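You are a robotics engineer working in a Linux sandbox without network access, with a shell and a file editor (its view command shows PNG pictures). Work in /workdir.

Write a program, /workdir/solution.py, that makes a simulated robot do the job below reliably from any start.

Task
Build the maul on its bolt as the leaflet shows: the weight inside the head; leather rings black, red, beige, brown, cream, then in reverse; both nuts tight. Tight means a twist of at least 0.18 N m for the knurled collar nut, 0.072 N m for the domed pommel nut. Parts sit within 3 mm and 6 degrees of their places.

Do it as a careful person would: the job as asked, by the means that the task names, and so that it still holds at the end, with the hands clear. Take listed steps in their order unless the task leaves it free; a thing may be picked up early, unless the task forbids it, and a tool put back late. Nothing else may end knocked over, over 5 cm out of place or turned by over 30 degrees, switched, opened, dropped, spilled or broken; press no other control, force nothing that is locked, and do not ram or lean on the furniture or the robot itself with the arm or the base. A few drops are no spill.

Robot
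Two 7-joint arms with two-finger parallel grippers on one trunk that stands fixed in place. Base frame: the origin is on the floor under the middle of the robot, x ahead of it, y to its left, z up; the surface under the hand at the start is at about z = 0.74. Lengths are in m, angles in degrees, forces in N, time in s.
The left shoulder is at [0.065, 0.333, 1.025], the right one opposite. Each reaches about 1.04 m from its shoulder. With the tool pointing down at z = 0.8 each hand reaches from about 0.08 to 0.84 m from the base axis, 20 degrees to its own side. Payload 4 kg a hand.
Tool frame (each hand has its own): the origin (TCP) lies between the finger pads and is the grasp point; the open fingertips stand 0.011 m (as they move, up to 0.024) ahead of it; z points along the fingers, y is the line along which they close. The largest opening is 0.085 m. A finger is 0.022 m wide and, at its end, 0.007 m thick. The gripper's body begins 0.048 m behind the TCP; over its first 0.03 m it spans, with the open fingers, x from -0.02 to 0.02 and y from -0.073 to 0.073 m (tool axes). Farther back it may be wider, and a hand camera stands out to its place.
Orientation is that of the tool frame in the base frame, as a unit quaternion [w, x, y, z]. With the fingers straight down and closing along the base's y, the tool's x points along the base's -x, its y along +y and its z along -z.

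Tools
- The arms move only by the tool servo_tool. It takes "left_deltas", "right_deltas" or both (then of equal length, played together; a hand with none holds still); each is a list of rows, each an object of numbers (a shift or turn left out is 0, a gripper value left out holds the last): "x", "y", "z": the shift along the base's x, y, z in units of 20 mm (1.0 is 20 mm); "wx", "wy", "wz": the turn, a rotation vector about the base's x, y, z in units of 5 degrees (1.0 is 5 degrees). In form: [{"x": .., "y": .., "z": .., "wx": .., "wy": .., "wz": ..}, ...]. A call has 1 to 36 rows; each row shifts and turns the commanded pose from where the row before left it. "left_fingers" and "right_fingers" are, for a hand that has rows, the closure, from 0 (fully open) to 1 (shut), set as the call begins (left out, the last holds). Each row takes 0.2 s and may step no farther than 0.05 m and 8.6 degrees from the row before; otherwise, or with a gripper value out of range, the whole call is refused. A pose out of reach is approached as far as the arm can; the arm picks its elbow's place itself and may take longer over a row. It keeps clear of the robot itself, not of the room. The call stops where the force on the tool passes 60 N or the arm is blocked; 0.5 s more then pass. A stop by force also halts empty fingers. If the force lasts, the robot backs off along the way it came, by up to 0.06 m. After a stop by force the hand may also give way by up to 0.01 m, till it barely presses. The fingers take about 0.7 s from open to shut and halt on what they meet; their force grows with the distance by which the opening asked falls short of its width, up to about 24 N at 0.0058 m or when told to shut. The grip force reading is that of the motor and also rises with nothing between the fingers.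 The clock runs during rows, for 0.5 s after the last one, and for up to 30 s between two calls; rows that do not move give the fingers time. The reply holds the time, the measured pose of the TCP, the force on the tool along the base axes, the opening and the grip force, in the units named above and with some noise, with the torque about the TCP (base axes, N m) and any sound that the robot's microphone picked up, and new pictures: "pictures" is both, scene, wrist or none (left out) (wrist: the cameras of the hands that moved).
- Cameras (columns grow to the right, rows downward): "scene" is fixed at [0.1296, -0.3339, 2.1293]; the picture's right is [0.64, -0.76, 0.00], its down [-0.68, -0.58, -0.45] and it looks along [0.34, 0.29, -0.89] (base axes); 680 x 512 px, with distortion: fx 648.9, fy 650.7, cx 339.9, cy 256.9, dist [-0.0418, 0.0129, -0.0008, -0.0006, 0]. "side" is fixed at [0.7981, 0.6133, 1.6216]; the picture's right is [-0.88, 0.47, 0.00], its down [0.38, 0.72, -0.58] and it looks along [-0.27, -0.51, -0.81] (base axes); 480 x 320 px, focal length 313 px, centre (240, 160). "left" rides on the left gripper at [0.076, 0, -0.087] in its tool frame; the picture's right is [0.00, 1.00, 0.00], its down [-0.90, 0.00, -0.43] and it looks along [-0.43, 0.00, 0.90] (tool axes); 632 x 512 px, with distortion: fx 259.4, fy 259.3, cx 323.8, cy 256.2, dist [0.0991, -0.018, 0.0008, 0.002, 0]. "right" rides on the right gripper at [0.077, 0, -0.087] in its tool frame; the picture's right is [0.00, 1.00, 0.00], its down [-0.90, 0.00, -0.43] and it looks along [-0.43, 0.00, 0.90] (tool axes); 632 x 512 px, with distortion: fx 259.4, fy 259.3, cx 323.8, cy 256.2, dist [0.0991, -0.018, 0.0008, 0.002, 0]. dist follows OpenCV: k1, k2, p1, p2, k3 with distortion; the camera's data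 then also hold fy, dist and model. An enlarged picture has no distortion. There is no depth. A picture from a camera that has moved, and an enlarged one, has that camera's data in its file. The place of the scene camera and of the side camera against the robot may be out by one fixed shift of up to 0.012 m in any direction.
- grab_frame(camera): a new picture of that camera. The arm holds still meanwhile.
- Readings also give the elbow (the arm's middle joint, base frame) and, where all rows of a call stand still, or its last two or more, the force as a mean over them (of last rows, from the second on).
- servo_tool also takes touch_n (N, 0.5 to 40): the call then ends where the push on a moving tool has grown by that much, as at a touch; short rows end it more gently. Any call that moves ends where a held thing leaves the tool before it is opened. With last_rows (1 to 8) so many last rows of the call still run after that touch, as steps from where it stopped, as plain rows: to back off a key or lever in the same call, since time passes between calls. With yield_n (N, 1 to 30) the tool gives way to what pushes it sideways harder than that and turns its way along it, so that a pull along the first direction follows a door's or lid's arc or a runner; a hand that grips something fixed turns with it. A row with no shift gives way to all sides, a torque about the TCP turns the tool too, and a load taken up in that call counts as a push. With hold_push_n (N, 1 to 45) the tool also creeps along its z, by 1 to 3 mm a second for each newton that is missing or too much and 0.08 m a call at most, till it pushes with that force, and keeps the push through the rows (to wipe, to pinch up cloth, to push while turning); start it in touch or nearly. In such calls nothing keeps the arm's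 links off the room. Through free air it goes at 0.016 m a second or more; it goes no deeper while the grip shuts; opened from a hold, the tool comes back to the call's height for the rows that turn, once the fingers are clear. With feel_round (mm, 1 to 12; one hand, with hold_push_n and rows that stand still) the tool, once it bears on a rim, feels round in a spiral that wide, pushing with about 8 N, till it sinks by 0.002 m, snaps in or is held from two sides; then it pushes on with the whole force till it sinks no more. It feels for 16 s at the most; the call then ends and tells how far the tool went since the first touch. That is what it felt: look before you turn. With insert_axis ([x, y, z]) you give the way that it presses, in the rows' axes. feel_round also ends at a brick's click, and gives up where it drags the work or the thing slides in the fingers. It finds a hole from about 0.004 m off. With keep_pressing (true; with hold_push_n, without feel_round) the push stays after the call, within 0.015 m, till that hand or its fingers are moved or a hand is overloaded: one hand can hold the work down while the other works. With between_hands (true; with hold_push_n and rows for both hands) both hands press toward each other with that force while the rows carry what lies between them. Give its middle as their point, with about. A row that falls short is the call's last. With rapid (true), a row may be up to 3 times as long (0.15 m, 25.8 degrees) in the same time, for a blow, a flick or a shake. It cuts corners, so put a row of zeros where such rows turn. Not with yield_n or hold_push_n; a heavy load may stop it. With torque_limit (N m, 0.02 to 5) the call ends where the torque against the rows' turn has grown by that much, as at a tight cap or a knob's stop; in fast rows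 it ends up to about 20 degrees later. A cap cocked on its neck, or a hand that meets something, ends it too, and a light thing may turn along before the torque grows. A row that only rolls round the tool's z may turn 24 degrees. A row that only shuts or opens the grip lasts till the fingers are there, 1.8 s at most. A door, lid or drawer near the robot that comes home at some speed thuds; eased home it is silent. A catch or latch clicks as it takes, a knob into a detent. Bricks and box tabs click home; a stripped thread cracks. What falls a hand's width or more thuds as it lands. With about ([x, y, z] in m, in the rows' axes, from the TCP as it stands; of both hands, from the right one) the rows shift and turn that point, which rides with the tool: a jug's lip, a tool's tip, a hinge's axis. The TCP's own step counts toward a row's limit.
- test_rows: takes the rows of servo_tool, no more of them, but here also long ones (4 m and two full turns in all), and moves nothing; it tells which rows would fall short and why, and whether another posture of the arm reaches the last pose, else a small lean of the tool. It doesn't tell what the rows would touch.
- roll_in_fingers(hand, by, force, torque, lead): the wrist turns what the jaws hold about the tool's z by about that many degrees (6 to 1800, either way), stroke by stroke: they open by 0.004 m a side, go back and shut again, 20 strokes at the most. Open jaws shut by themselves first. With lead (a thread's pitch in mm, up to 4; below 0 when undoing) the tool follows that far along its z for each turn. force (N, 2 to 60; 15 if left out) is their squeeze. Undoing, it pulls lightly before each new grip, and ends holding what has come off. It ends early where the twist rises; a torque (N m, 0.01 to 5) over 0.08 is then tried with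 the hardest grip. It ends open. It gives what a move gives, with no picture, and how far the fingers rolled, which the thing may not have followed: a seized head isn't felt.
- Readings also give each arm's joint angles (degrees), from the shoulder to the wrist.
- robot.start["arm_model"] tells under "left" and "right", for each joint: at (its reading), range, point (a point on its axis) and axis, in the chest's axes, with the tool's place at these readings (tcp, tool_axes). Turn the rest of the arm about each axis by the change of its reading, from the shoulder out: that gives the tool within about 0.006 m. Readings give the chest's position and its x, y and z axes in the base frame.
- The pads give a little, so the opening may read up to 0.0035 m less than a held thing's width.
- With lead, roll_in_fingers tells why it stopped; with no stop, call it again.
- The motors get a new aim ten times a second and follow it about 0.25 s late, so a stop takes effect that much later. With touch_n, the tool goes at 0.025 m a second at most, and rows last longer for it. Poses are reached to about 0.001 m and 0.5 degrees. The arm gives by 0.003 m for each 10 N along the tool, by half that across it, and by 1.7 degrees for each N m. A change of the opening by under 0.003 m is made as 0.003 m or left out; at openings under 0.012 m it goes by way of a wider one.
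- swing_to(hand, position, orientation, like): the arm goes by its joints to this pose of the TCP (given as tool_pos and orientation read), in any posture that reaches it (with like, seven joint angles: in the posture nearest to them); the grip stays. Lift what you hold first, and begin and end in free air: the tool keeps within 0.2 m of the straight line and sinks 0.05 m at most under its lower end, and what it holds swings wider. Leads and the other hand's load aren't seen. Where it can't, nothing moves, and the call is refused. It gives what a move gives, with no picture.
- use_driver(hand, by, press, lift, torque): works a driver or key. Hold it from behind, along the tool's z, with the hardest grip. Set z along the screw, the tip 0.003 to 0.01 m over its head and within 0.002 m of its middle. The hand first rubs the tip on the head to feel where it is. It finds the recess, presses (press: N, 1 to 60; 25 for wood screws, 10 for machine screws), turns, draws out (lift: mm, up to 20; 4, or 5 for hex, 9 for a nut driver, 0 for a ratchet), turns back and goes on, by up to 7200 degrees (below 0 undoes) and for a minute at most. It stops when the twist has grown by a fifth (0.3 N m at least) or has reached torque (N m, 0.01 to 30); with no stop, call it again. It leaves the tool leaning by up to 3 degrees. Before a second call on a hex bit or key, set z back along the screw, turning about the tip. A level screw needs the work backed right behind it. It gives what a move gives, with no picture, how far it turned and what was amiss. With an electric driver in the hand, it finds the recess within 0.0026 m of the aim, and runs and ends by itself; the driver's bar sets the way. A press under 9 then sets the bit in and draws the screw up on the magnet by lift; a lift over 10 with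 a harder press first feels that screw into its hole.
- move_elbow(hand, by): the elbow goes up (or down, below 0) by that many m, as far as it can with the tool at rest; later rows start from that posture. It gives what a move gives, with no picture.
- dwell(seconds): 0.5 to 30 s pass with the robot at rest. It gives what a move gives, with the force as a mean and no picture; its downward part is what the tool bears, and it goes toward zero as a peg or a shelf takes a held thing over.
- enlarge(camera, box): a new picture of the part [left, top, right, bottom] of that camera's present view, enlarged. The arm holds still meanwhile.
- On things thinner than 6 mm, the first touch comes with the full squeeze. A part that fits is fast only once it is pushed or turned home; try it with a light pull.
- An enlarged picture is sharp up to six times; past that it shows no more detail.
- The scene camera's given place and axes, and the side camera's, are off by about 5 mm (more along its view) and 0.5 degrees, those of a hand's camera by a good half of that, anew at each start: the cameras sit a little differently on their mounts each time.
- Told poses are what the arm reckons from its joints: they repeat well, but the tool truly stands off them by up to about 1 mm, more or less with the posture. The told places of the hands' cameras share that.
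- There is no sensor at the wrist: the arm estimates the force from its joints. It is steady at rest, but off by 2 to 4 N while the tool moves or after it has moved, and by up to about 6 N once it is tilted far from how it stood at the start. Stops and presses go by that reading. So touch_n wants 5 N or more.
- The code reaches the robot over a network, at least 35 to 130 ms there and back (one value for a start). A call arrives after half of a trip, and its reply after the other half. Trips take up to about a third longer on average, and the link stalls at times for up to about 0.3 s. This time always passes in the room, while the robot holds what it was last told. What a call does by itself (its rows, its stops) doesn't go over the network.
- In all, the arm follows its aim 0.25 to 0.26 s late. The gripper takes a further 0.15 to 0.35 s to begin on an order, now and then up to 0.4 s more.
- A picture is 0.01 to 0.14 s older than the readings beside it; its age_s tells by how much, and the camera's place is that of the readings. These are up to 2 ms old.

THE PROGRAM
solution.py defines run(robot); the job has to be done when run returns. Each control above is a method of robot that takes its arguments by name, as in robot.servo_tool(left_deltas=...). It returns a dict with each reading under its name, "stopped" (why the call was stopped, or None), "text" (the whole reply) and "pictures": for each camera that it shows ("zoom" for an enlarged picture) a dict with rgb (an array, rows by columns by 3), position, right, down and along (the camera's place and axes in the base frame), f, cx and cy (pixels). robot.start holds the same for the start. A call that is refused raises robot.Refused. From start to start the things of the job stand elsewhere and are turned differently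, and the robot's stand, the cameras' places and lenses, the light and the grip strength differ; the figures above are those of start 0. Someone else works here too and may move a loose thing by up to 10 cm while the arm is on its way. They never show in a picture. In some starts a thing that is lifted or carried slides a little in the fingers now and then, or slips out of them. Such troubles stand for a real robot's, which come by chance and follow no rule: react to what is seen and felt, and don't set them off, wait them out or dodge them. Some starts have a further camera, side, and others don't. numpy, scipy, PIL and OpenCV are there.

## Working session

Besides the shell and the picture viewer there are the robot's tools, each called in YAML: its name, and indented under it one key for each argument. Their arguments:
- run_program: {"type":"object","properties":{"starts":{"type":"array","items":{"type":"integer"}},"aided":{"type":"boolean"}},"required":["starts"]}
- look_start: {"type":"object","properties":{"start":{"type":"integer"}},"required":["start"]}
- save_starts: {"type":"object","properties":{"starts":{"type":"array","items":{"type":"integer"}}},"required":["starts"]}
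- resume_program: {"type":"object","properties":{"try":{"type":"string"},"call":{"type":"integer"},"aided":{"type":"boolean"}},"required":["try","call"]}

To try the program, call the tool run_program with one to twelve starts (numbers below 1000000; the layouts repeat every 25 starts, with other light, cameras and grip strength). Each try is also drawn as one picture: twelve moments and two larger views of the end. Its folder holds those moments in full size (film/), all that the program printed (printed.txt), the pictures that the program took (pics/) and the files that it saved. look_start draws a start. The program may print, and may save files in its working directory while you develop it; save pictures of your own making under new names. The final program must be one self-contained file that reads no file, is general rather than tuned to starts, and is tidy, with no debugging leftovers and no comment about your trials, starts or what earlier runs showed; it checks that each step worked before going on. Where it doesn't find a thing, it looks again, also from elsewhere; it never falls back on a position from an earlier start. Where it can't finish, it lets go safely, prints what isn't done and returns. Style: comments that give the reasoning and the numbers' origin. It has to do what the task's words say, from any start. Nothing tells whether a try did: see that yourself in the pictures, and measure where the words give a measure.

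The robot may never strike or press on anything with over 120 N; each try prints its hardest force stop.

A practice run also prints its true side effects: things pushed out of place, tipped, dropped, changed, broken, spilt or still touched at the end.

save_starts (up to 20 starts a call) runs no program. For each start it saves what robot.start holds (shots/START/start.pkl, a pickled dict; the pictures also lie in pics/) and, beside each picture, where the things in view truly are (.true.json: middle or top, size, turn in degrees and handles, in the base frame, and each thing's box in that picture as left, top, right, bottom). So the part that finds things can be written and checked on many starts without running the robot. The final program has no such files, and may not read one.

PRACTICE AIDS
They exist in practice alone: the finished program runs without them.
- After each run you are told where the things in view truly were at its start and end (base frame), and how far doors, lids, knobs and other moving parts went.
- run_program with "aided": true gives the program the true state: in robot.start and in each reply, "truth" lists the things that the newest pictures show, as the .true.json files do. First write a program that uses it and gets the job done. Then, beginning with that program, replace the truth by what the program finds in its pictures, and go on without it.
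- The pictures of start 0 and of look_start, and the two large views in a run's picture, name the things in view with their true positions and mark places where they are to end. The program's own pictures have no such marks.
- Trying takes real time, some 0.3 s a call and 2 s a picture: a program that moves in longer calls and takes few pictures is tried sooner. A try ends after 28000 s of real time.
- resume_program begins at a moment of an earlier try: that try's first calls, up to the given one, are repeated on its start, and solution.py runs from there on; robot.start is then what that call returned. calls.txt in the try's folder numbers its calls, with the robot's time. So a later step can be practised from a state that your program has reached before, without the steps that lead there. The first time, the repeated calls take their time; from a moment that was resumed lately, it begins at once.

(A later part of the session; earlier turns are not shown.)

```bash
cd /workdir/runs; d=$(ls -d 0* | tail -1); grep -v "STOP.*torque" $d/log.txt | grep -v "miss" | cut -c1-160
```

```text
identify pommel nut [673.6 -524.3 763.9] 88.2 0.244 {err 86.6 -170.3 6.9 tilt 180 yaw 168.0} colour [-11.8 22.2 12.9]
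identify pommel nut [760.9 91.4 765.5] 60.7 0.245 {err 173.9 445.4 8.5 tilt 180 yaw 168.0} colour [15.6 37.8 -12.8]
identify pommel nut [674.2 168.7 763.8] 87.1 0.263 {err 87.2 522.7 6.8 tilt 180 yaw 168.0} colour [12.1 37.4 -13.1]
identify pommel nut [587.2 -354.3 756.9] 175.9 0.588 {err 0.2 -0.3 -0.1 tilt 180 yaw 168.0} colour [35.1 21.8 -40.3]
closer [586.6 -354.8 757.3] 177.6 0.559 {err -0.4 -0.8 0.3 tilt 180 yaw 168.0}
closer [586.4 -354.5 756.7] 178.2 0.538 {err -0.6 -0.5 -0.3 tilt 180 yaw 168.0}
  foot 749.1 748.0
final [586.4 -354.5 756.7] 178.2 0.538 {err -0.6 -0.5 -0.3 tilt 180 yaw 168.0}
grasp right az 8.61 lean 50 roll 8e-18 overhang -2.5
set down at [0.552 -0.268 0.756] lean 50 side True
identify pommel nut [554.7 -268.7 755.6] 88.5 0.601 {err 0.7 -1.7 -0.4 tilt 90 yaw 163.0} colour [-19.6 34.0 -45.3]
closer [554.3 -268.1 755.7] 88.8 0.635 {err 0.3 -1.1 -0.3 tilt 90 yaw 163.0}
closer [553.8 -268.4 756.2] 87.7 0.602 {err -0.2 -1.4 0.2 tilt 90 yaw 163.0}
  foot 741.1 740.0
final [553.8 -268.4 756.2] 87.7 0.595 {err -0.2 -1.4 0.2 tilt 90 yaw 163.0}
grasp right az -115.2 lean 38 roll -9.52e-18 overhang -1.72
in hand [1.1 -0.1 0.6] 38.0 0.782 w 0.0302 {err -1.3 -2.6 0.2 tilt 90 yaw 162.0}
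set down at [0.586 -0.352 0.757] lean 38.0 side False
swing refused 3 [-24.8 25.3 -1.9 94.0 -50.8 74.9 -64.1] [-3.0 6.8 -0.1 111.4 -1.4 23.8 2.0]
identify pommel nut [586.4 -352.7 757.2] 0 0.572 {err 0.4 -0.7 0.2 tilt 0 yaw -171.0} colour [-20.7 41.7 -58.2]
closer [585.6 -352.5 757.5] 0 0.641 {err -0.4 -0.5 0.5 tilt 0 yaw -171.0}
closer [585.7 -352.4 758.2] 0 0.665 {err -0.3 -0.4 1.2 tilt 0 yaw -171.0}
  foot 748.4 748.0
final [585.7 -352.4 758.2] 0 0.664 {err -0.3 -0.4 1.2 tilt 0 yaw -171.0}
grasp right az 0 lean 38 roll 0 overhang -2.5
in hand [0.7 -0.0 0.7] 38.0 0.791 w 0.0302 {err -0.7 -0.5 1.6 tilt 0 yaw -172.0}
line up [0.0 -0.0 0.1] 38.0 0.728 tip [0.3 0.0 0.0] 0.861
  lowered 961.7 short 0 F [-0.8 2.0 3.7] {err -23.5 -5.4 -10.9 tilt 0 yaw -155.0}
on bolt [-0.8 -0.4 9.5] 0.722 {err -1.0 -1.5 1.5 tilt 0 yaw 171.0}
checkpoint 16 screw t 1508.0
stroke z 954.4 left 0.402 1991.4 8.69 False 10
stroke z 954.3 left -0.019 2092.6 11.4 False 10
stroke z 954.6 left -0.133 2119.9 27.4 False 10
stroke z 954.2 left -0.184 2132.2 12.3 False 10
stroke z 954.3 left -0.191 2133.9 1.7 False 10
stroke z 953.7 left -0.214 2139.4 5.48 False 10
on bolt [-0.494 -0.414 1.032] 0.681 {err -0.7 -1.5 1.0 tilt 0 yaw -104.0}
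```

```bash
cd /workdir; ls dev dev/src; wc -l dev/src/*; cat dev/build.sh; cat dev/sum.sh; ls runs | tail -20
```

```text
dev:
build.sh
ck.py
common.py
data.py
e1.py
e2.py
e3.py
e4.py
ed.py
lib.py
lib0.py
log.txt
mont.py
p.sh
res.sh
src
src_033
sum.sh
t1.py
t10.py
t11.py
t12.py
t13.py
t14.py
t15.py
t16.py
t17.py
t18.py
t19.py
t2.py
t3.py
t4.py
t5.py
t6.py
t7.py
t8.py
t9.py
x1.py
x2.py
x3.py
x4.py
x5.py
x6.py
x7.py

dev/src:
10_geometry.py
20_parts.py
30_vision.py
35_partfit.py
40_bench.py
50_arm.py
60_grasp.py
70_job.py
90_debug.py
  124 dev/src/10_geometry.py
   80 dev/src/20_parts.py
  174 dev/src/30_vision.py
  145 dev/src/35_partfit.py
  145 dev/src/40_bench.py
  224 dev/src/50_arm.py
  168 dev/src/60_grasp.py
  631 dev/src/70_job.py
   49 dev/src/90_debug.py
 1740 total
#!/bin/bash
# build.sh [final] : solution.py from src/
cd /workdir/dev
if [ "$1" = final ]; then cat src/[0-8]*.py | grep -v '#D$' > ../solution.py; else cat src/[0-9]*.py $1 > ../solution.py; fi
python3 -m py_compile ../solution.py && wc -l ../solution.py
#!/bin/bash
# sum.sh RUNPREFIX : setbacks and nut strokes of each try
cd /workdir/runs
for d in $(ls -d $1_start* | sort -t t -k3 -n); do echo "--- $d $(tail -1 $d/log.txt | cut -c1-110)"; grep -E "Trying|While|=====|TEXT" $d/log.txt | awk '/=====/{st=$2; next} {sub("Trying again: ",""); c[st": "$0]++; if(c[st": "$0]==1) o[++n]=st": "$0} END{for(i=1;i<=n;i++) print "  ", c[o[i]]"x", o[i]}' | cut -c1-130; grep -E "^stroke.*False" $d/log.txt | awk '{printf "%s/%s/%s ", int($6), int($7), $9} END{print ""}' | cut -c1-260; done
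030_start22
031_start22
032_start22
033_start1
033_start14
033_start16
033_start18
033_start23
033_start3
033_start4
033_start5
034_start23
035_start23
036_start23
037_start5
038_start1
039_start14
040_start14
041_start14
042_start14
```

```bash
cd /workdir; cat dev/src/10_geometry.py dev/src/20_parts.py dev/src/30_vision.py
```

```text
import functools
import heapq
import itertools
from dataclasses import dataclass

import cv2
import numpy as np
from scipy import ndimage
from scipy.spatial.transform import Rotation

MM = 0.001
UP = np.array([0.0, 0.0, 1.0])
TABLE = 0.740       # the task's table height
MAT = 0.748         # top of the two blue mats, triangulated from the hand cameras
BLOCK = 0.008       # height of the blocks on the mats that keep the thin parts in reach
FULL_OPEN = 0.085
CRUISE = 1.05       # tool height at which hand and load pass over bolt (0.956) and leaflet (0.97)


class Setback(Exception):
    """A try did not work; the part is sought afresh and the step is tried again."""


class Unfinished(Exception):
    """The job cannot go on."""


# --------------------------------------------------------------------------- geometry

def unit(v):
    return v / (np.linalg.norm(v, axis=-1, keepdims=True) + 1e-12)


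def rotation(vector):
    """Rotation matrix of a rotation vector in radians."""
    return cv2.Rodrigues(np.asarray(vector, float))[0]


def rotation_vector(matrix):
    return Rotation.from_matrix(matrix).as_rotvec()


def heading(azimuth):
    return np.array([np.cos(np.radians(azimuth)), np.sin(np.radians(azimuth)), 0.0])


def azimuth_of(v):
    return np.degrees(np.arctan2(v[1], v[0]))


def wrapped(degrees):
    return (degrees + 180) % 360 - 180


def angle_between(a, b):
    return np.degrees(np.arccos(np.clip(a @ b, -1, 1)))


def apart(a, b):
    """Distance of two points as seen from above."""
    return np.hypot(a[0] - b[0], a[1] - b[1])


def away_from(spots, others):
    """The spots that aren't one of the others: two parts are never within 15 mm."""
    return [spot for spot in spots if all(apart(spot, other) > 15 * MM for other in others)]


def at_height(point, z):
    return np.array([point[0], point[1], z])


def across(axis):
    """Two unit vectors square to an axis and to each other."""
    first = unit(np.cross(axis, [0, 1, 0] if abs(axis[1]) < 0.9 else [1, 0, 0]))
    return first, np.cross(axis, first)


def leaning(azimuth, lean):
    """Tool axes with the fingers leaning from straight down toward the azimuth, the jaws
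    closing level. With a positive lean the camera rides on the upper side."""
    ahead, sin, cos = heading(azimuth), np.sin(np.radians(lean)), np.cos(np.radians(lean))
    x, z = cos * ahead + sin * UP, sin * ahead - cos * UP
    return np.stack([x, np.cross(z, x), z], axis=1)


def fingertip(width):
    """Tool z of the fingertips. The pads ride on 57 mm links, which gives the task's
    11 mm when open and 24 mm when nearly shut."""
    return np.sqrt(0.057 ** 2 - (width / 2 - 0.005) ** 2) - 0.0325


@dataclass
class Pose:
    """A place and axes of the tool in the base frame."""
    position: np.ndarray
    axes: np.ndarray

    def moved(self, shift):
        return Pose(self.position + shift, self.axes)

    def at_height(self, z):
        return Pose(at_height(self.position, z), self.axes)

    def at_least(self, z):
        return self.at_height(max(z, self.position[2]))

    def turned(self, pivot, degrees):
        """Turned about the upright line through a point."""
        turn = rotation(np.radians(degrees) * UP)
        return Pose(pivot + turn @ (self.position - pivot), turn @ self.axes)

    def toward(self, other, share):
        turn = rotation(share * rotation_vector(other.axes @ self.axes.T))
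        return Pose(self.position + share * (other.position - self.position), turn @ self.axes)

    def angle_to(self, other):
        return np.degrees(np.linalg.norm(rotation_vector(other.axes @ self.axes.T)))

    def to_base(self, points):
        return self.position + points @ self.axes.T

    def to_tool(self, points):
        return (points - self.position) @ self.axes


# --------------------------------------------------------------------------- the parts

BEVEL = 0.58 * MM       # the chamfer on every outer rim
LYING, UPTURNED = 50, 120       # tilts past which a part is on its side, and a dome on its top


@dataclass(frozen=True)
class Kind:
    """One sort of part, a body of revolution. Sizes were measured in enlarged pictures."""
    name: str
    diameter: float
    height: float
    hole: float
    funnel: float           # chamfer of the hole
    dome: float             # height of a domed top
    colour: tuple           # its usual tone or tones, less the table's (see tone)
    scatter: tuple          # how far single pictures stray from that
    mirror: bool = False    # a glossy side shows the table's colour, not its own

    @property
    def radius(self):
        return self.diameter / 2

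    def rims(self):
        """(radius, height above the middle) of the circles that span the outer shape."""
        r, h = self.radius, self.height / 2
        lower = [(r - BEVEL, -h), (r, BEVEL - h)]
        if not self.dome:
            return lower + [(r, h - BEVEL), (r - BEVEL, h)]
        return lower + [(r * np.cos(a), h - self.dome * (1 - np.sin(a))) for a in np.linspace(0, 1.5, 10)]

    def low_point(self, tilt):
        """How far the lowest point lies under the middle at that tilt."""
        return max(r * np.sin(np.radians(tilt)) - z * np.cos(np.radians(tilt)) for r, z in self.rims())

    def body(self, centre, axis):
        """Points whose convex hull is the part."""
        return np.vstack([circle(centre + z * axis, axis, r) for r, z in self.rims()])

    def colour_cost(self, colour):
        """How unlikely a colour is for this kind: its distance from the usual one in units
        of the scatter, plus a charge for a wide scatter, which would else suit every colour."""
        distances = np.linalg.norm((colour - np.atleast_2d(self.colour)) / self.scatter, axis=1)
        return distances.min() + np.log(len(distances) * np.prod(self.scatter) / 5e-4)


def part_kind(name, millimetres, *looks):
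    return Kind(name, *(size * MM for size in millimetres), *looks)


# A brass face goes from deep yellow to burnt-out white with the angle of the light; a side mirrors the table.
BRASS = ((0.15, 0.42, -0.62), (0.35, 0.32, -0.42), (0.45, 0.22, -0.15), (-0.37, 0.23, -0.2)), (0.25, 0.04, 0.12)
PLATE = part_kind("brass plate", (48, 6, 16.4, 1, 0), *BRASS)
WEIGHT = part_kind("steel weight", (30, 52, 16.4, 1, 0), (-0.05, 0.18, 0.15), (0.2, 0.04, 0.06), True)
HEAD = part_kind("nylon head", (52, 52, 30.7, 1.5, 0), (0.46, 0.2, 0.11), (0.15, 0.04, 0.06))
COLLAR = part_kind("collar nut", (32, 12, 16.4, 1, 0), *BRASS)
BLACK = part_kind("black ring", (28, 10, 10.7, 1, 0), (-0.77, 0.23, 0.09), (0.15, 0.05, 0.06), True)
RED = part_kind("red ring", (29.4, 10, 10.7, 1, 0), (-0.67, 1.0, 0.05), (0.15, 0.12, 0.06))
BEIGE = part_kind("beige ring", (31, 10, 10.7, 1, 0), (0.13, 0.37, -0.16), (0.12, 0.05, 0.06))
BROWN = part_kind("brown ring", (32.9, 10, 10.7, 1, 0), (-0.58, 0.59, -0.14), (0.15, 0.06, 0.06))
CREAM = part_kind("cream ring", (34, 10, 10.7, 1, 0), (0.36, 0.22, 0.05), (0.12, 0.04, 0.06))
WASHER = part_kind("butt washer", (30, 5, 10.7, 1, 0), (0.25, 0.19, 0.17), (0.3, 0.04, 0.06), True)
POMMEL = part_kind("pommel nut", (30.8, 18, 10.7, 1, 8),
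                   ((-0.18, 0.42, -0.58), (0.35, 0.32, -0.42), (0.4, 0.21, 0.0)), (0.2, 0.05, 0.12))

RINGS = [BLACK, RED, BEIGE, BROWN, CREAM]
ORDER = [PLATE, WEIGHT, HEAD, PLATE, COLLAR] + RINGS + RINGS[::-1] + [WASHER, POMMEL]

# The bolt stands head down in its jig. Heights over the table, triangulated:
JIG_TOP = TABLE + 0.010
BOLT_HEAD = TABLE + 0.024       # the face on which the first plate lies
SHOULDER = TABLE + 0.100        # where the 16 mm shank, threaded at its end, goes over into the 10 mm one
BOLT_TIP = TABLE + 0.2155
SHANK = 5 * MM                  # radius of the thin part
TIP_FACE = 3.8 * MM             # radius of its flat end

# Each nut's pitch, and how far it runs down its thread to its seat.
THREADS = {COLLAR: (2 * MM, 12 * MM), POMMEL: (1.5 * MM, 8.7 * MM)}


# --------------------------------------------------------------------------- pictures

def tone(rgb):
    """Colours as log brightness, redness log(R/G) and blueness log(B/G).

    The green table and the blue mats happen to share one redness, in light and in shade,
    and every part is redder than that; so redness outlines the parts. The added 8 counts
    keep the grain of dark pixels from passing for colour.
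    """
    red, green, blue = np.moveaxis(np.log(rgb + 8), -1, 0)
    return np.stack([green, red - green, blue - green], axis=-1)


class View:
    """A hand camera's picture with the camera's place, corrected by its measured offset."""

    def __init__(self, picture, offset=np.zeros(3)):
        self.axes = np.array([picture["right"], picture["down"], picture["along"]], float)
        self.eye = np.array(picture["position"]) + offset @ self.axes
        self.focal = np.array([picture["f"], picture.get("fy", picture["f"])])
        self.middle = np.array([picture["cx"], picture["cy"]])
        self.lens = picture.get("dist")
        self.rgb = cv2.GaussianBlur(picture["rgb"].astype(np.float32), (0, 0), 0.8)

    def project(self, points):
        local = (points - self.eye) @ self.axes.T
        flat = local[..., :2] / np.maximum(local[..., 2:], 1e-3)
        if self.lens is not None:
            k1, k2, p1, p2 = self.lens[:4]
            x, y = flat[..., 0], flat[..., 1]
            r2 = np.minimum(x * x + y * y, 3.0)     # the polynomial folds back outside the picture
            gain = 1 + k1 * r2 + k2 * r2 * r2
            flat = np.stack([x * gain + 2 * p1 * x * y + p2 * (r2 + 2 * x * x),
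                             y * gain + 2 * p2 * x * y + p1 * (r2 + 2 * y * y)], axis=-1)
        return flat * self.focal + self.middle

    def sample(self, pixels, image=None):
        """Values at a 2-D array of pixel positions; NaN outside the picture."""
        pixels = pixels.astype(np.float32)
        return cv2.remap(self.rgb if image is None else image, pixels[..., 0], pixels[..., 1],
                         cv2.INTER_LINEAR, borderValue=(np.nan,) * 4)

    def pixels_per_metre(self, point):
        return self.focal[0] / ((point - self.eye) @ self.axes[2])


# What counts as an edge, as weights on the step (inner side less outer side) in brightness,
# redness and blueness. The first row counts in that direction only, the second in either.
ANY_EDGE = np.array([[0, 0, 0], [1, 1.5, 1]])
REDDER = np.array([[0, 2.5, 0], [0, 0, 0]])
REDDER_OR_SHADED = np.array([[0, 2.5, 0], [0.7, 0, 0]])
BRIGHTER = np.array([[1.5, 0, 0], [0, 0, 0]])


def circle(centre, axis, radius, count=60):
    angles = np.arange(count) * 2 * np.pi / count
    u, v = across(axis)
    return centre + radius * (np.outer(np.cos(angles), u) + np.outer(np.sin(angles), v))


def loop_edges(view, points, cue):
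    """A closed convex curve as edge samples: points, outward picture normals, cues."""
    pixels = view.project(points)
    tangent = unit(np.roll(pixels, -1, axis=0) - np.roll(pixels, 1, axis=0))
    normals = tangent[:, ::-1] * [1, -1]
    if np.sum(normals * (pixels - pixels.mean(axis=0))) < 0:
        normals = -normals
    return points, normals, np.tile(cue, (len(points), 1, 1))


def outline_edges(view, points, cue, count=90):
    """Evenly spaced edge samples on the outline of the points' convex hull."""
    pixels = view.project(points)
    hull = cv2.convexHull(pixels.astype(np.float32), returnPoints=False)[:, 0]
    hull = np.append(hull, hull[0])
    length = np.append(0, np.cumsum(np.linalg.norm(np.diff(pixels[hull], axis=0), axis=1)))
    steps = np.arange(count) * length[-1] / count
    return loop_edges(view, np.stack([np.interp(steps, length, c) for c in points[hull].T], 1), cue)


def some(edges, keep):
    return tuple(column[keep] for column in edges)


def joined(groups):
    return tuple(np.concatenate(column) for column in zip(*groups))


def steps_along(view, pixels, normals, cues, reach):
    """Every edge that the picture shows along each normal: its distance and its clearness."""
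    distance = np.arange(-reach - 2, reach + 3)
    profile = view.sample(pixels[:, None] + normals[:, None] * distance[:, None])
    # Edges are placed by plain counts: in logarithms the blur would shift them to the dark side.
    slope = np.nan_to_num(np.linalg.norm(profile[:, :-2] - profile[:, 2:], axis=2))
    before, peak, after = slope[:, :-2], slope[:, 1:-1], slope[:, 2:]
    is_peak = (peak >= before) & (peak > after)
    fraction = is_peak * 0.5 * (after - before) / np.maximum(2 * peak - before - after, 1e-6)
    tones = tone(profile)
    step = np.nan_to_num(tones[:, :-4] - tones[:, 4:])
    strength = np.hypot(np.maximum(np.sum(step * cues[:, None, 0], axis=2), 0),
                        np.linalg.norm(step * cues[:, None, 1], axis=2))
    # A step of 12 % counts half; the grain is about 3 %, a real rim 25 % and more.
    return distance[2:-2] + fraction, is_peak * strength ** 2 / (strength ** 2 + 0.12 ** 2)


@dataclass
class Fit:
    centre: np.ndarray
    axis: np.ndarray
    score: float = 0.0      # the share of the model's edges that the picture shows
    eye: np.ndarray = None  # where the picture was taken

    @property
    def tilt(self):
        return angle_between(self.axis, UP)


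def fit_edges(view, model, guess, play, tilt_play, reach, finest=1.0):
    """Moves a model from a guessed pose until its edges lie on the picture's.

    model(centre, axis) gives edge samples. play (m, along the base axes) and tilt_play
    (degrees) say how far the guess may be out; reach (m) is how far edges are sought at
    first. The search narrows round by round, down to `finest` pixels, so that the two
    edges of a chamfer first act as one and are then told apart.
    """
    centre, axis = guess.centre.copy(), guess.axis.copy()
    stiffness = 1 / np.append(np.ones(3) * play, [np.radians(tilt_play)] * 3) ** 2
    finest = max(finest, 0.18 * MM * view.pixels_per_metre(centre))     # knurls are that ragged
    widest = max(reach * view.pixels_per_metre(centre), finest)
    rounds = 2 + int(2 * np.log2(widest / finest))
    for width in np.append(np.geomspace(widest, finest, rounds), finest):
        points, normals, cues = model(centre, axis)
        pixels = view.project(points)
        distance, clearness = steps_along(view, pixels, normals, cues, int(2.5 * width) + 1)
        moves = [np.eye(3)[i] for i in range(3)] + [np.cross(e, points - centre) for e in np.eye(3)]
        slope = np.stack([np.sum((view.project(points + 1e-5 * move) - pixels) * normals, 1) / 1e-5
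                          for move in moves], axis=1)
        to_guess = np.append(guess.centre - centre, np.cross(axis, guess.axis))
        change = np.zeros(6)
        for _ in range(4):
            pull = clearness * np.exp(-0.5 * ((distance - (slope @ change)[:, None]) / width) ** 2)
            total = pull.sum(axis=1)
            target = (pull * distance).sum(axis=1) / (total + 1e-9)
            # Neighbouring samples err together, so all of them weigh as a dozen.
            weight = total / (total + 0.3) * 12 / len(points) / width ** 2
            change = np.linalg.solve((slope.T * weight) @ slope + np.diag(stiffness),
                                     (slope.T * weight) @ target + stiffness * to_guess)
        centre, axis = centre + change[:3], rotation(change[3:]) @ axis
    return Fit(centre, axis, pull.max(axis=1).mean(), view.eye)


def camera_offset(view, tool):
    """Where the camera truly sits, less its told place, along the picture's axes.

    The told place is out by some 3 mm. The open fingertips are always in view and their
    size is given by the task, so their outline shows the error.
    """
    tip, corner = fingertip(FULL_OPEN), 3.5 * MM
    arc = np.linspace(0, np.pi / 2, 7)
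    half = [(0.011 - corner * (1 - np.cos(a)), tip - corner * (1 - np.sin(a))) for a in arc]
    half.append((0.011, tip - 0.03))
    pads = [np.array([[s * x, side * (FULL_OPEN / 2 + y), z] for x, z in half for s in (1, -1)
                      for y in (0, 6.5 * MM)]) for side in (1, -1)]

    def fingertips(centre, _):
        edges = joined([outline_edges(view, centre + pad @ tool.axes.T, REDDER, 200) for pad in pads])
        return some(edges, (edges[0] - centre) @ tool.axes[:, 2] > tip - 0.009)

    guesses = [Fit(tool.position + depth * view.axes[2], UP) for depth in np.arange(-6, 7, 3) * MM]
    fit = max((fit_edges(view, fingertips, guess, 5 * MM, 0.01, reach) for guess in guesses for reach in (4 * MM, 1.5 * MM)),
              key=lambda fit: fit.score)
    return view.axes @ (tool.position - fit.centre), fit.score
```

```bash
cd /workdir; cat dev/src/35_partfit.py dev/src/40_bench.py
```

```text
def part_edges(view, kind, outline_cue):
    """The model of a part for fit_edges: its outline, and the rims of a face that shows."""
    def model(centre, axis):
        groups = [outline_edges(view, kind.body(centre, axis), outline_cue)]
        to_eye = unit(view.eye - centre)
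        side = np.sign(axis @ to_eye)
        out, half, bore = side * axis, kind.height / 2, kind.hole / 2
        face_shows = unit(view.eye - centre - half * out) @ out > 0.15
        if kind.dome:
            # The near side of the rim where the skirt meets the dome.
            rim = circle(centre + (half - kind.dome) * axis, axis, kind.radius - 0.2 * MM)
            facing = np.sum(unit(rim - rim.mean(axis=0)) * unit(view.eye - rim), axis=1) > 0.05
            groups.append(some(loop_edges(view, rim, ANY_EDGE), facing))
        if face_shows and not (kind.dome and side > 0):
            for r, z in ((kind.radius - BEVEL, half), (bore + kind.funnel, half), (bore, half - kind.funnel)):
                groups.append(loop_edges(view, circle(centre + z * out, axis, r, 45), ANY_EDGE))
            if not kind.dome:
                # The far end of the bore, as much of it as is seen through the near end.
                far = circle(centre - (half - kind.funnel) * out, axis, bore, 45)
                sight = view.eye - far
                through = far + sight * (2 * (half - kind.funnel) / (sight @ out))[:, None]
                seen = np.linalg.norm(through - centre - (half - kind.funnel) * out, axis=1) < bore - 0.4 * MM
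                groups.append(some(loop_edges(view, far, ANY_EDGE), seen))
        return joined(groups)
    return model


def table_cue(kind):
    return REDDER_OR_SHADED if kind.mirror else REDDER


def best_fit(view, model, guesses, play, tilt_play, reach):
    return max((fit_edges(view, model, guess, play, tilt_play, reach) for guess in guesses),
               key=lambda fit: fit.score)


def along_ray(eye, point, z):
    """The point at height z that an eye sees in line with the given one."""
    return eye + (point - eye) * (z - eye[2]) / (point[2] - eye[2])


def crossing(first, second):
    """The point on one fit's line of sight that is nearest to another's."""
    ray, other = first.centre - first.eye, second.centre - second.eye
    normal = np.cross(other, np.cross(ray, other))
    return first.eye + ray * ((second.eye - first.eye) @ normal) / (ray @ normal)


def fit_upturned(view, kind, spot, floors):
    """The pose of a domed part that rests on its dome, or None. The outline is much
    the same either way up, so it is the mouth of the hole that decides."""
    def mouth(centre, axis):
        return loop_edges(view, circle(centre - kind.height / 2 * axis, axis, (kind.hole + kind.funnel) / 2), ANY_EDGE)

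    model = part_edges(view, kind, REDDER)
    guess = Fit(along_ray(view.eye, spot, np.mean(floors) + kind.height / 2), -UP)
    rough = fit_edges(view, model, guess, [0.01, 0.01, 0.004], 10, 4 * MM, 2.5)
    guesses = [Fit(along_ray(view.eye, rough.centre, z + kind.low_point(rough.tilt)), rough.axis) for z in floors]
    fit = best_fit(view, model, guesses, [3 * MM, 3 * MM, 0.8 * MM], 5, 0.7 * MM)
    hole = fit_edges(view, mouth, fit, 0.5 * MM, 1, 0.7 * MM, 2)
    # Together they come to 1.3 and more; glints on the knurl or the dome stay under 1.
    return fit if fit.score + hole.score > 1.15 and fit.tilt > UPTURNED else None


def fit_loose_part(view, kind, spot, floors, tilted_like=None):
    """The pose of a part that shows at `spot`, however it lies: flat, propped or on its side.

    floors are the heights on which it may rest. With tilted_like, an axis known from an earlier picture, only that tilt is tried.
    """
    model = part_edges(view, kind, table_cue(kind))
    if kind.dome and (upturned := fit_upturned(view, kind, spot, floors)):
        return upturned
    axes = [UP] if tilted_like is None else [UP, tilted_like]
    if tilted_like is None:
        for tilt, count in [(22, 6), (50, 6), (90, 12)]:
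            circuit = 180 if tilt == 90 and not kind.dome else 360
            axes += [rotation(np.radians(tilt) * heading(a)) @ UP for a in np.arange(count) * circuit / count]
    rough = []
    for axis in axes:
        tilt = angle_between(axis, UP)
        centre = along_ray(view.eye, spot, np.mean(floors) + kind.low_point(tilt))
        # On a long part that lies, the spot may be anywhere along it.
        shifts = (0, -0.012, 0.012) if tilt > 60 and kind.height > kind.diameter and tilted_like is None else (0,)
        rough += [fit_edges(view, model, Fit(centre + shift * axis, axis), [0.01, 0.01, 0.004], 10 if rough else 0.3, 4 * MM, 2.5)
                  for shift in shifts]

    def on_each_floor(fit):
        return [Fit(along_ray(view.eye, fit.centre, z + kind.low_point(fit.tilt)), fit.axis) for z in floors]

    play = [3 * MM, 3 * MM, 0.8 * MM]
    flat = best_fit(view, model, on_each_floor(rough[0]), play, 0.3, 0.7 * MM)
    likely = sorted(rough[1:], key=lambda fit: -fit.score)[:4]
    free = best_fit(view, model, [g for fit in likely for g in on_each_floor(fit)], play, 5, 0.7 * MM)
    if not kind.dome and free.axis[2] < 0:
        free.axis = -free.axis      # both ends are alike
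    # Two more freedoms always fit a little better; and nothing here props a part by under 5 degrees.
    # A dome hides its tilt, and is too tall to be propped by less than 12.
    propped = free.tilt > (12 if kind.dome else 5) and free.score > flat.score + 0.02
    return free if propped else Fit(flat.centre, UP, flat.score, view.eye)


def refit_loose_part(view, kind, fit):
    """A part's pose in a picture from elsewhere. The first picture left open what it lies on,
    so it is sought at each level along that picture's line of sight."""
    return max((fit_loose_part(view, kind, along_ray(fit.eye, fit.centre, z + kind.low_point(fit.tilt)), [z], fit.axis)
                for z in (TABLE, MAT, MAT + BLOCK)), key=lambda fit: fit.score)


def fit_bolt_tip(view, guess, reach):
    """The bolt's flat end, which mirrors the ceiling and so is a bright disc from above.
    It is sought within reach of the guess, at the guess's height."""
    step = 0.25 * MM
    span = np.arange(-reach - 6 * MM, reach + 6 * MM, step)
    plane = guess + np.stack(np.meshgrid(span, span, [0], indexing="ij"), axis=-1)[:, :, 0]
    light = np.log(np.nan_to_num(view.sample(view.project(plane))[..., 1]) + 8)
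    # The disc must outshine its chamfer on every side, which the hexagon's corners don't.
    inside = cv2.blur(light, (17, 17))
    rim = cv2.blur(light, (3, 3))
    shifts = np.round(circle(np.zeros(3), UP, (TIP_FACE + 0.6 * MM) / step, 16)[:, :2]).astype(int)
    contrast = np.mean([np.clip(inside - np.roll(rim, shift, (0, 1)), -0.1, 0.1) for shift in shifts], axis=0)
    contrast -= np.sqrt(np.maximum(cv2.blur(light ** 2, (17, 17)) - inside ** 2, 0))
    contrast[np.linalg.norm(plane - guess, axis=2) > reach] = -np.inf
    guesses = [Fit(plane[cell], UP) for cell in peaks(contrast, 9, -1)[:5]]
    return best_fit(view, lambda centre, axis: loop_edges(view, circle(centre, axis, TIP_FACE), BRIGHTER),
                    guesses, [0.002, 0.002, 1e-5], 0.01, 0.5 * MM)


def peaks(image, size, least):
    """The cells that top all within `size` cells and reach `least`, highest first."""
    top = (image >= ndimage.maximum_filter(image, 2 * size + 1)) & (image > least)
    return sorted(zip(*np.nonzero(top)), key=lambda cell: -image[cell])


def refit_bolt_tip(view, guess):
    """The bolt's end near a known place, by its edges alone: with a hand above it, it is dark."""
    def model(centre, axis):
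        face = circle(centre, UP, TIP_FACE)
        shank = [circle(centre - depth * UP, UP, SHANK) for depth in (SHANK - TIP_FACE, 6 * MM)]
        outline = outline_edges(view, np.vstack([face] + shank), ANY_EDGE, 60)
        return joined([loop_edges(view, face, ANY_EDGE), some(outline, outline[0][:, 2] > centre[2] - 5.5 * MM)])

    guesses = [Fit(point, UP) for point in np.vstack([guess, circle(guess, UP, 1.3 * MM, 6)])]
    return best_fit(view, model, guesses, [0.002, 0.002, 1e-5], 0.01, 0.5 * MM)


# --------------------------------------------------------------------------- the table top

CELL = 2 * MM


def disc(radius, inner=-1.0):
    span = np.arange(-round(radius / CELL), round(radius / CELL) + 1) * CELL
    distance = np.hypot(*np.meshgrid(span, span))
    return ((distance <= radius + 1e-6) & (distance > inner)).astype(np.uint8)


def opened(mask, kernel):
    """What is left of a mask where the kernel fits into it."""
    return cv2.morphologyEx(mask.astype(np.uint8), cv2.MORPH_OPEN, kernel) > 0


def mean_over(image, kernel):
    return cv2.filter2D(image.astype(np.float32), -1, kernel / kernel.sum())


class Bench:
    """A map of the table from above, renewed wherever a wide picture shows it."""

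    CORNER = np.array([0.10, -0.90])    # with SHAPE: all that the hands can reach
    SHAPE = (520, 850)

    def __init__(self):
        self.points = np.dstack([*(np.indices(self.SHAPE) * CELL + self.CORNER[:, None, None]),
                                 np.full(self.SHAPE, MAT)])
        self.slant = np.full(self.SHAPE, 90.0)          # how obliquely each cell was seen
        self.colour = np.zeros(self.SHAPE + (3,))       # its tone less the table's
        self.fresh = np.zeros(self.SHAPE, bool)         # seen in the newest picture
        self.bolt = None

    def cells(self, points):
        index = np.round((points[..., :2] - self.CORNER) / CELL).astype(int)
        return tuple(np.moveaxis(np.clip(index, 0, np.array(self.SHAPE) - 1), -1, 0))

    def within(self, point, radius):
        return np.linalg.norm(self.points[..., :2] - point[:2], axis=2) < radius

    def covered(self, points, margin):
        """The cells under the convex hull of some points."""
        mask = np.zeros(self.SHAPE, np.uint8)
        corners = np.stack(self.cells(points), axis=1)[:, ::-1].astype(np.int32)
        cv2.fillConvexPoly(mask, cv2.convexHull(corners), 1)
        return cv2.dilate(mask, disc(margin)) > 0

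    def hidden_by(self, view, points):
        """The cells that a body covers in a picture."""
        return self.covered(np.array([along_ray(view.eye, p, MAT) for p in points]), 4 * MM)

    def update(self, view):
        colour = tone(view.sample(view.project(self.points)))
        sight = self.points - view.eye
        slant = np.degrees(np.arccos(-sight[..., 2] / np.linalg.norm(sight, axis=2)))
        right, down, depth = np.moveaxis(sight @ view.axes.T, -1, 0)
        # The open fingers fill the picture below its middle, but for the gap between them.
        clear = (down < 0.1 * depth) | ((abs(right) < 0.29 * depth) & (down < 0.6 * depth))
        seen = clear & (slant < 60) & np.isfinite(colour[..., 0])
        if self.bolt is not None:
            stack = [circle(at_height(self.bolt, z), UP, r, 12) for z, r in
                     ((BOLT_HEAD, 0.027), (BOLT_HEAD + 0.064, 0.027), (BOLT_TIP + 0.012, 0.018))]
            seen &= ~self.hidden_by(view, np.vstack(stack))
        # Table and mats fill most of what lies under the camera and are the least red of it.
        under = seen & (slant < 42)
        redness = np.percentile(colour[under, 1], 25)
        bare = seen & (colour[..., 1] < redness + 0.05)
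        blueness = np.percentile(colour[bare & under, 2], 12)
        # Brightness is taken against the bare surface nearby, which lies in the same shade.
        weight = cv2.GaussianBlur(bare.astype(np.float32), (0, 0), 0.03 / CELL) + 1e-3
        light = cv2.GaussianBlur(np.where(bare, colour[..., 0], 0), (0, 0), 0.03 / CELL)
        colour[..., 0] -= (light + 1e-3 * np.median(colour[bare, 0])) / weight
        colour[..., 1:] -= (redness, blueness)
        self.fresh = seen & (slant < np.maximum(self.slant, 42))
        self.colour[self.fresh], self.slant[self.fresh] = colour[self.fresh], slant[self.fresh]
        self.classify()

    def classify(self):
        seen = self.slant < 90
        thing = seen & (self.colour[..., 1] > 0.075)    # half-way from the table to plain grey
        bare = seen & ~thing
        nearest = ndimage.distance_transform_edt(~bare, return_distances=False, return_indices=True)
        on_mat = cv2.medianBlur((self.colour[..., 2] > 0.11).astype(np.uint8)[tuple(nearest)], 5)
        self.floor = np.where(on_mat, MAT, TABLE)
        # Holes are filled; then the mats' brown edges, which are mere lines, are wiped away.
        labels, _ = ndimage.label(~thing)
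        thing |= (np.bincount(labels.ravel()) < 0.03 ** 2 / CELL ** 2)[labels]
        self.thing = self.blobs = opened(thing, disc(4.5 * MM))
        # What is wider than any part, or was never seen, is wall, leaflet, other furniture or the jig.
        square = np.ones((int(0.075 / CELL),) * 2, np.uint8)
        self.fixed = opened(self.thing | ~seen, square)
        if self.bolt is not None:
            self.floor[self.jig] = JIG_TOP
            self.fixed &= ~self.within(self.bolt, 0.12)
            unlike_jig = np.linalg.norm((self.colour - self.jig_colour) * [0.7, 2, 2], axis=2) > 0.25
            self.thing = opened(self.blobs & (unlike_jig | ~self.jig), disc(4.5 * MM))

    def find_jig(self):
        """The middle of the jig: a dark grey plate some 0.11 m square, with bare table round it."""
        grey = self.blobs & (self.colour[..., 0] < 0.1) & (self.colour[..., 1] < 0.35)
        likeness = mean_over(grey, disc(0.062)) - mean_over(self.blobs | self.fixed, disc(0.115, 0.09))
        found = peaks(likeness, 10, 0.35)
        return self.points[found[0]] if found else None

    def place_jig(self, bolt):
        """Notes the bolt's place and the rectangle of the plate around it, without parts that touch it."""
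        core = self.within(bolt, 0.05)
        plate = opened(core | (self.blobs & self.within(bolt, 0.095)), disc(0.04))
        corners = cv2.boxPoints(cv2.minAreaRect(self.points[plate | core][:, :2].astype(np.float32)))
        self.jig = self.covered(corners, 2 * MM)
        self.jig_colour = np.median(self.colour[self.jig], axis=0)
        self.bolt = bolt
        self.classify()

    def floors(self, spot, kind):
        """The heights on which a part at this spot may rest. The thin parts come on blocks."""
        heights = list(np.unique(self.floor[self.within(spot, max(kind.radius, kind.height / 2) + 8 * MM)]))
        return heights + [MAT + BLOCK] * (kind.height < BLOCK and MAT in heights)

    def colour_at(self, spot, kind):
        """The colour of whatever lies at a spot, leaving out where this kind has its hole."""
        face = disc(0.8 * kind.radius, 0.5 * kind.hole + 2 * MM)
        cells = self.cells(spot[:2] + (np.argwhere(face) - len(face) // 2) * CELL)
        colours = self.colour[cells]
        return np.median(colours[colours[:, 1] >= min(0.075, colours[:, 1].max())], axis=0)

    def sightings(self, kind, hint):
        """Blobs that may be a part of this kind, likeliest first. The hint is where it was last, if known."""
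        loose = self.thing & ~self.fixed & ~self.within(self.bolt, 0.028)
        r = kind.radius
        roundness = mean_over(loose, disc(r)) - mean_over(self.thing, disc(1.9 * r, 1.4 * r))
        found = []
        for cell in peaks(cv2.GaussianBlur(roundness, (0, 0), 1.5), 6, 0.25):
            colour = self.colour_at(self.points[cell], kind)
            cost = kind.colour_cost(colour)
            if cost < 10:
                # A colour that suits another kind better counts double.
                cost += cost - min(other.colour_cost(colour) for other in ORDER)
                if hint is not None and apart(hint, self.points[cell]) < 0.035:
                    cost /= 3
                found.append((cost + 10 * (1 - roundness[cell]), self.points[cell]))
        return [point for _, point in sorted(found, key=lambda item: item[0])]
```

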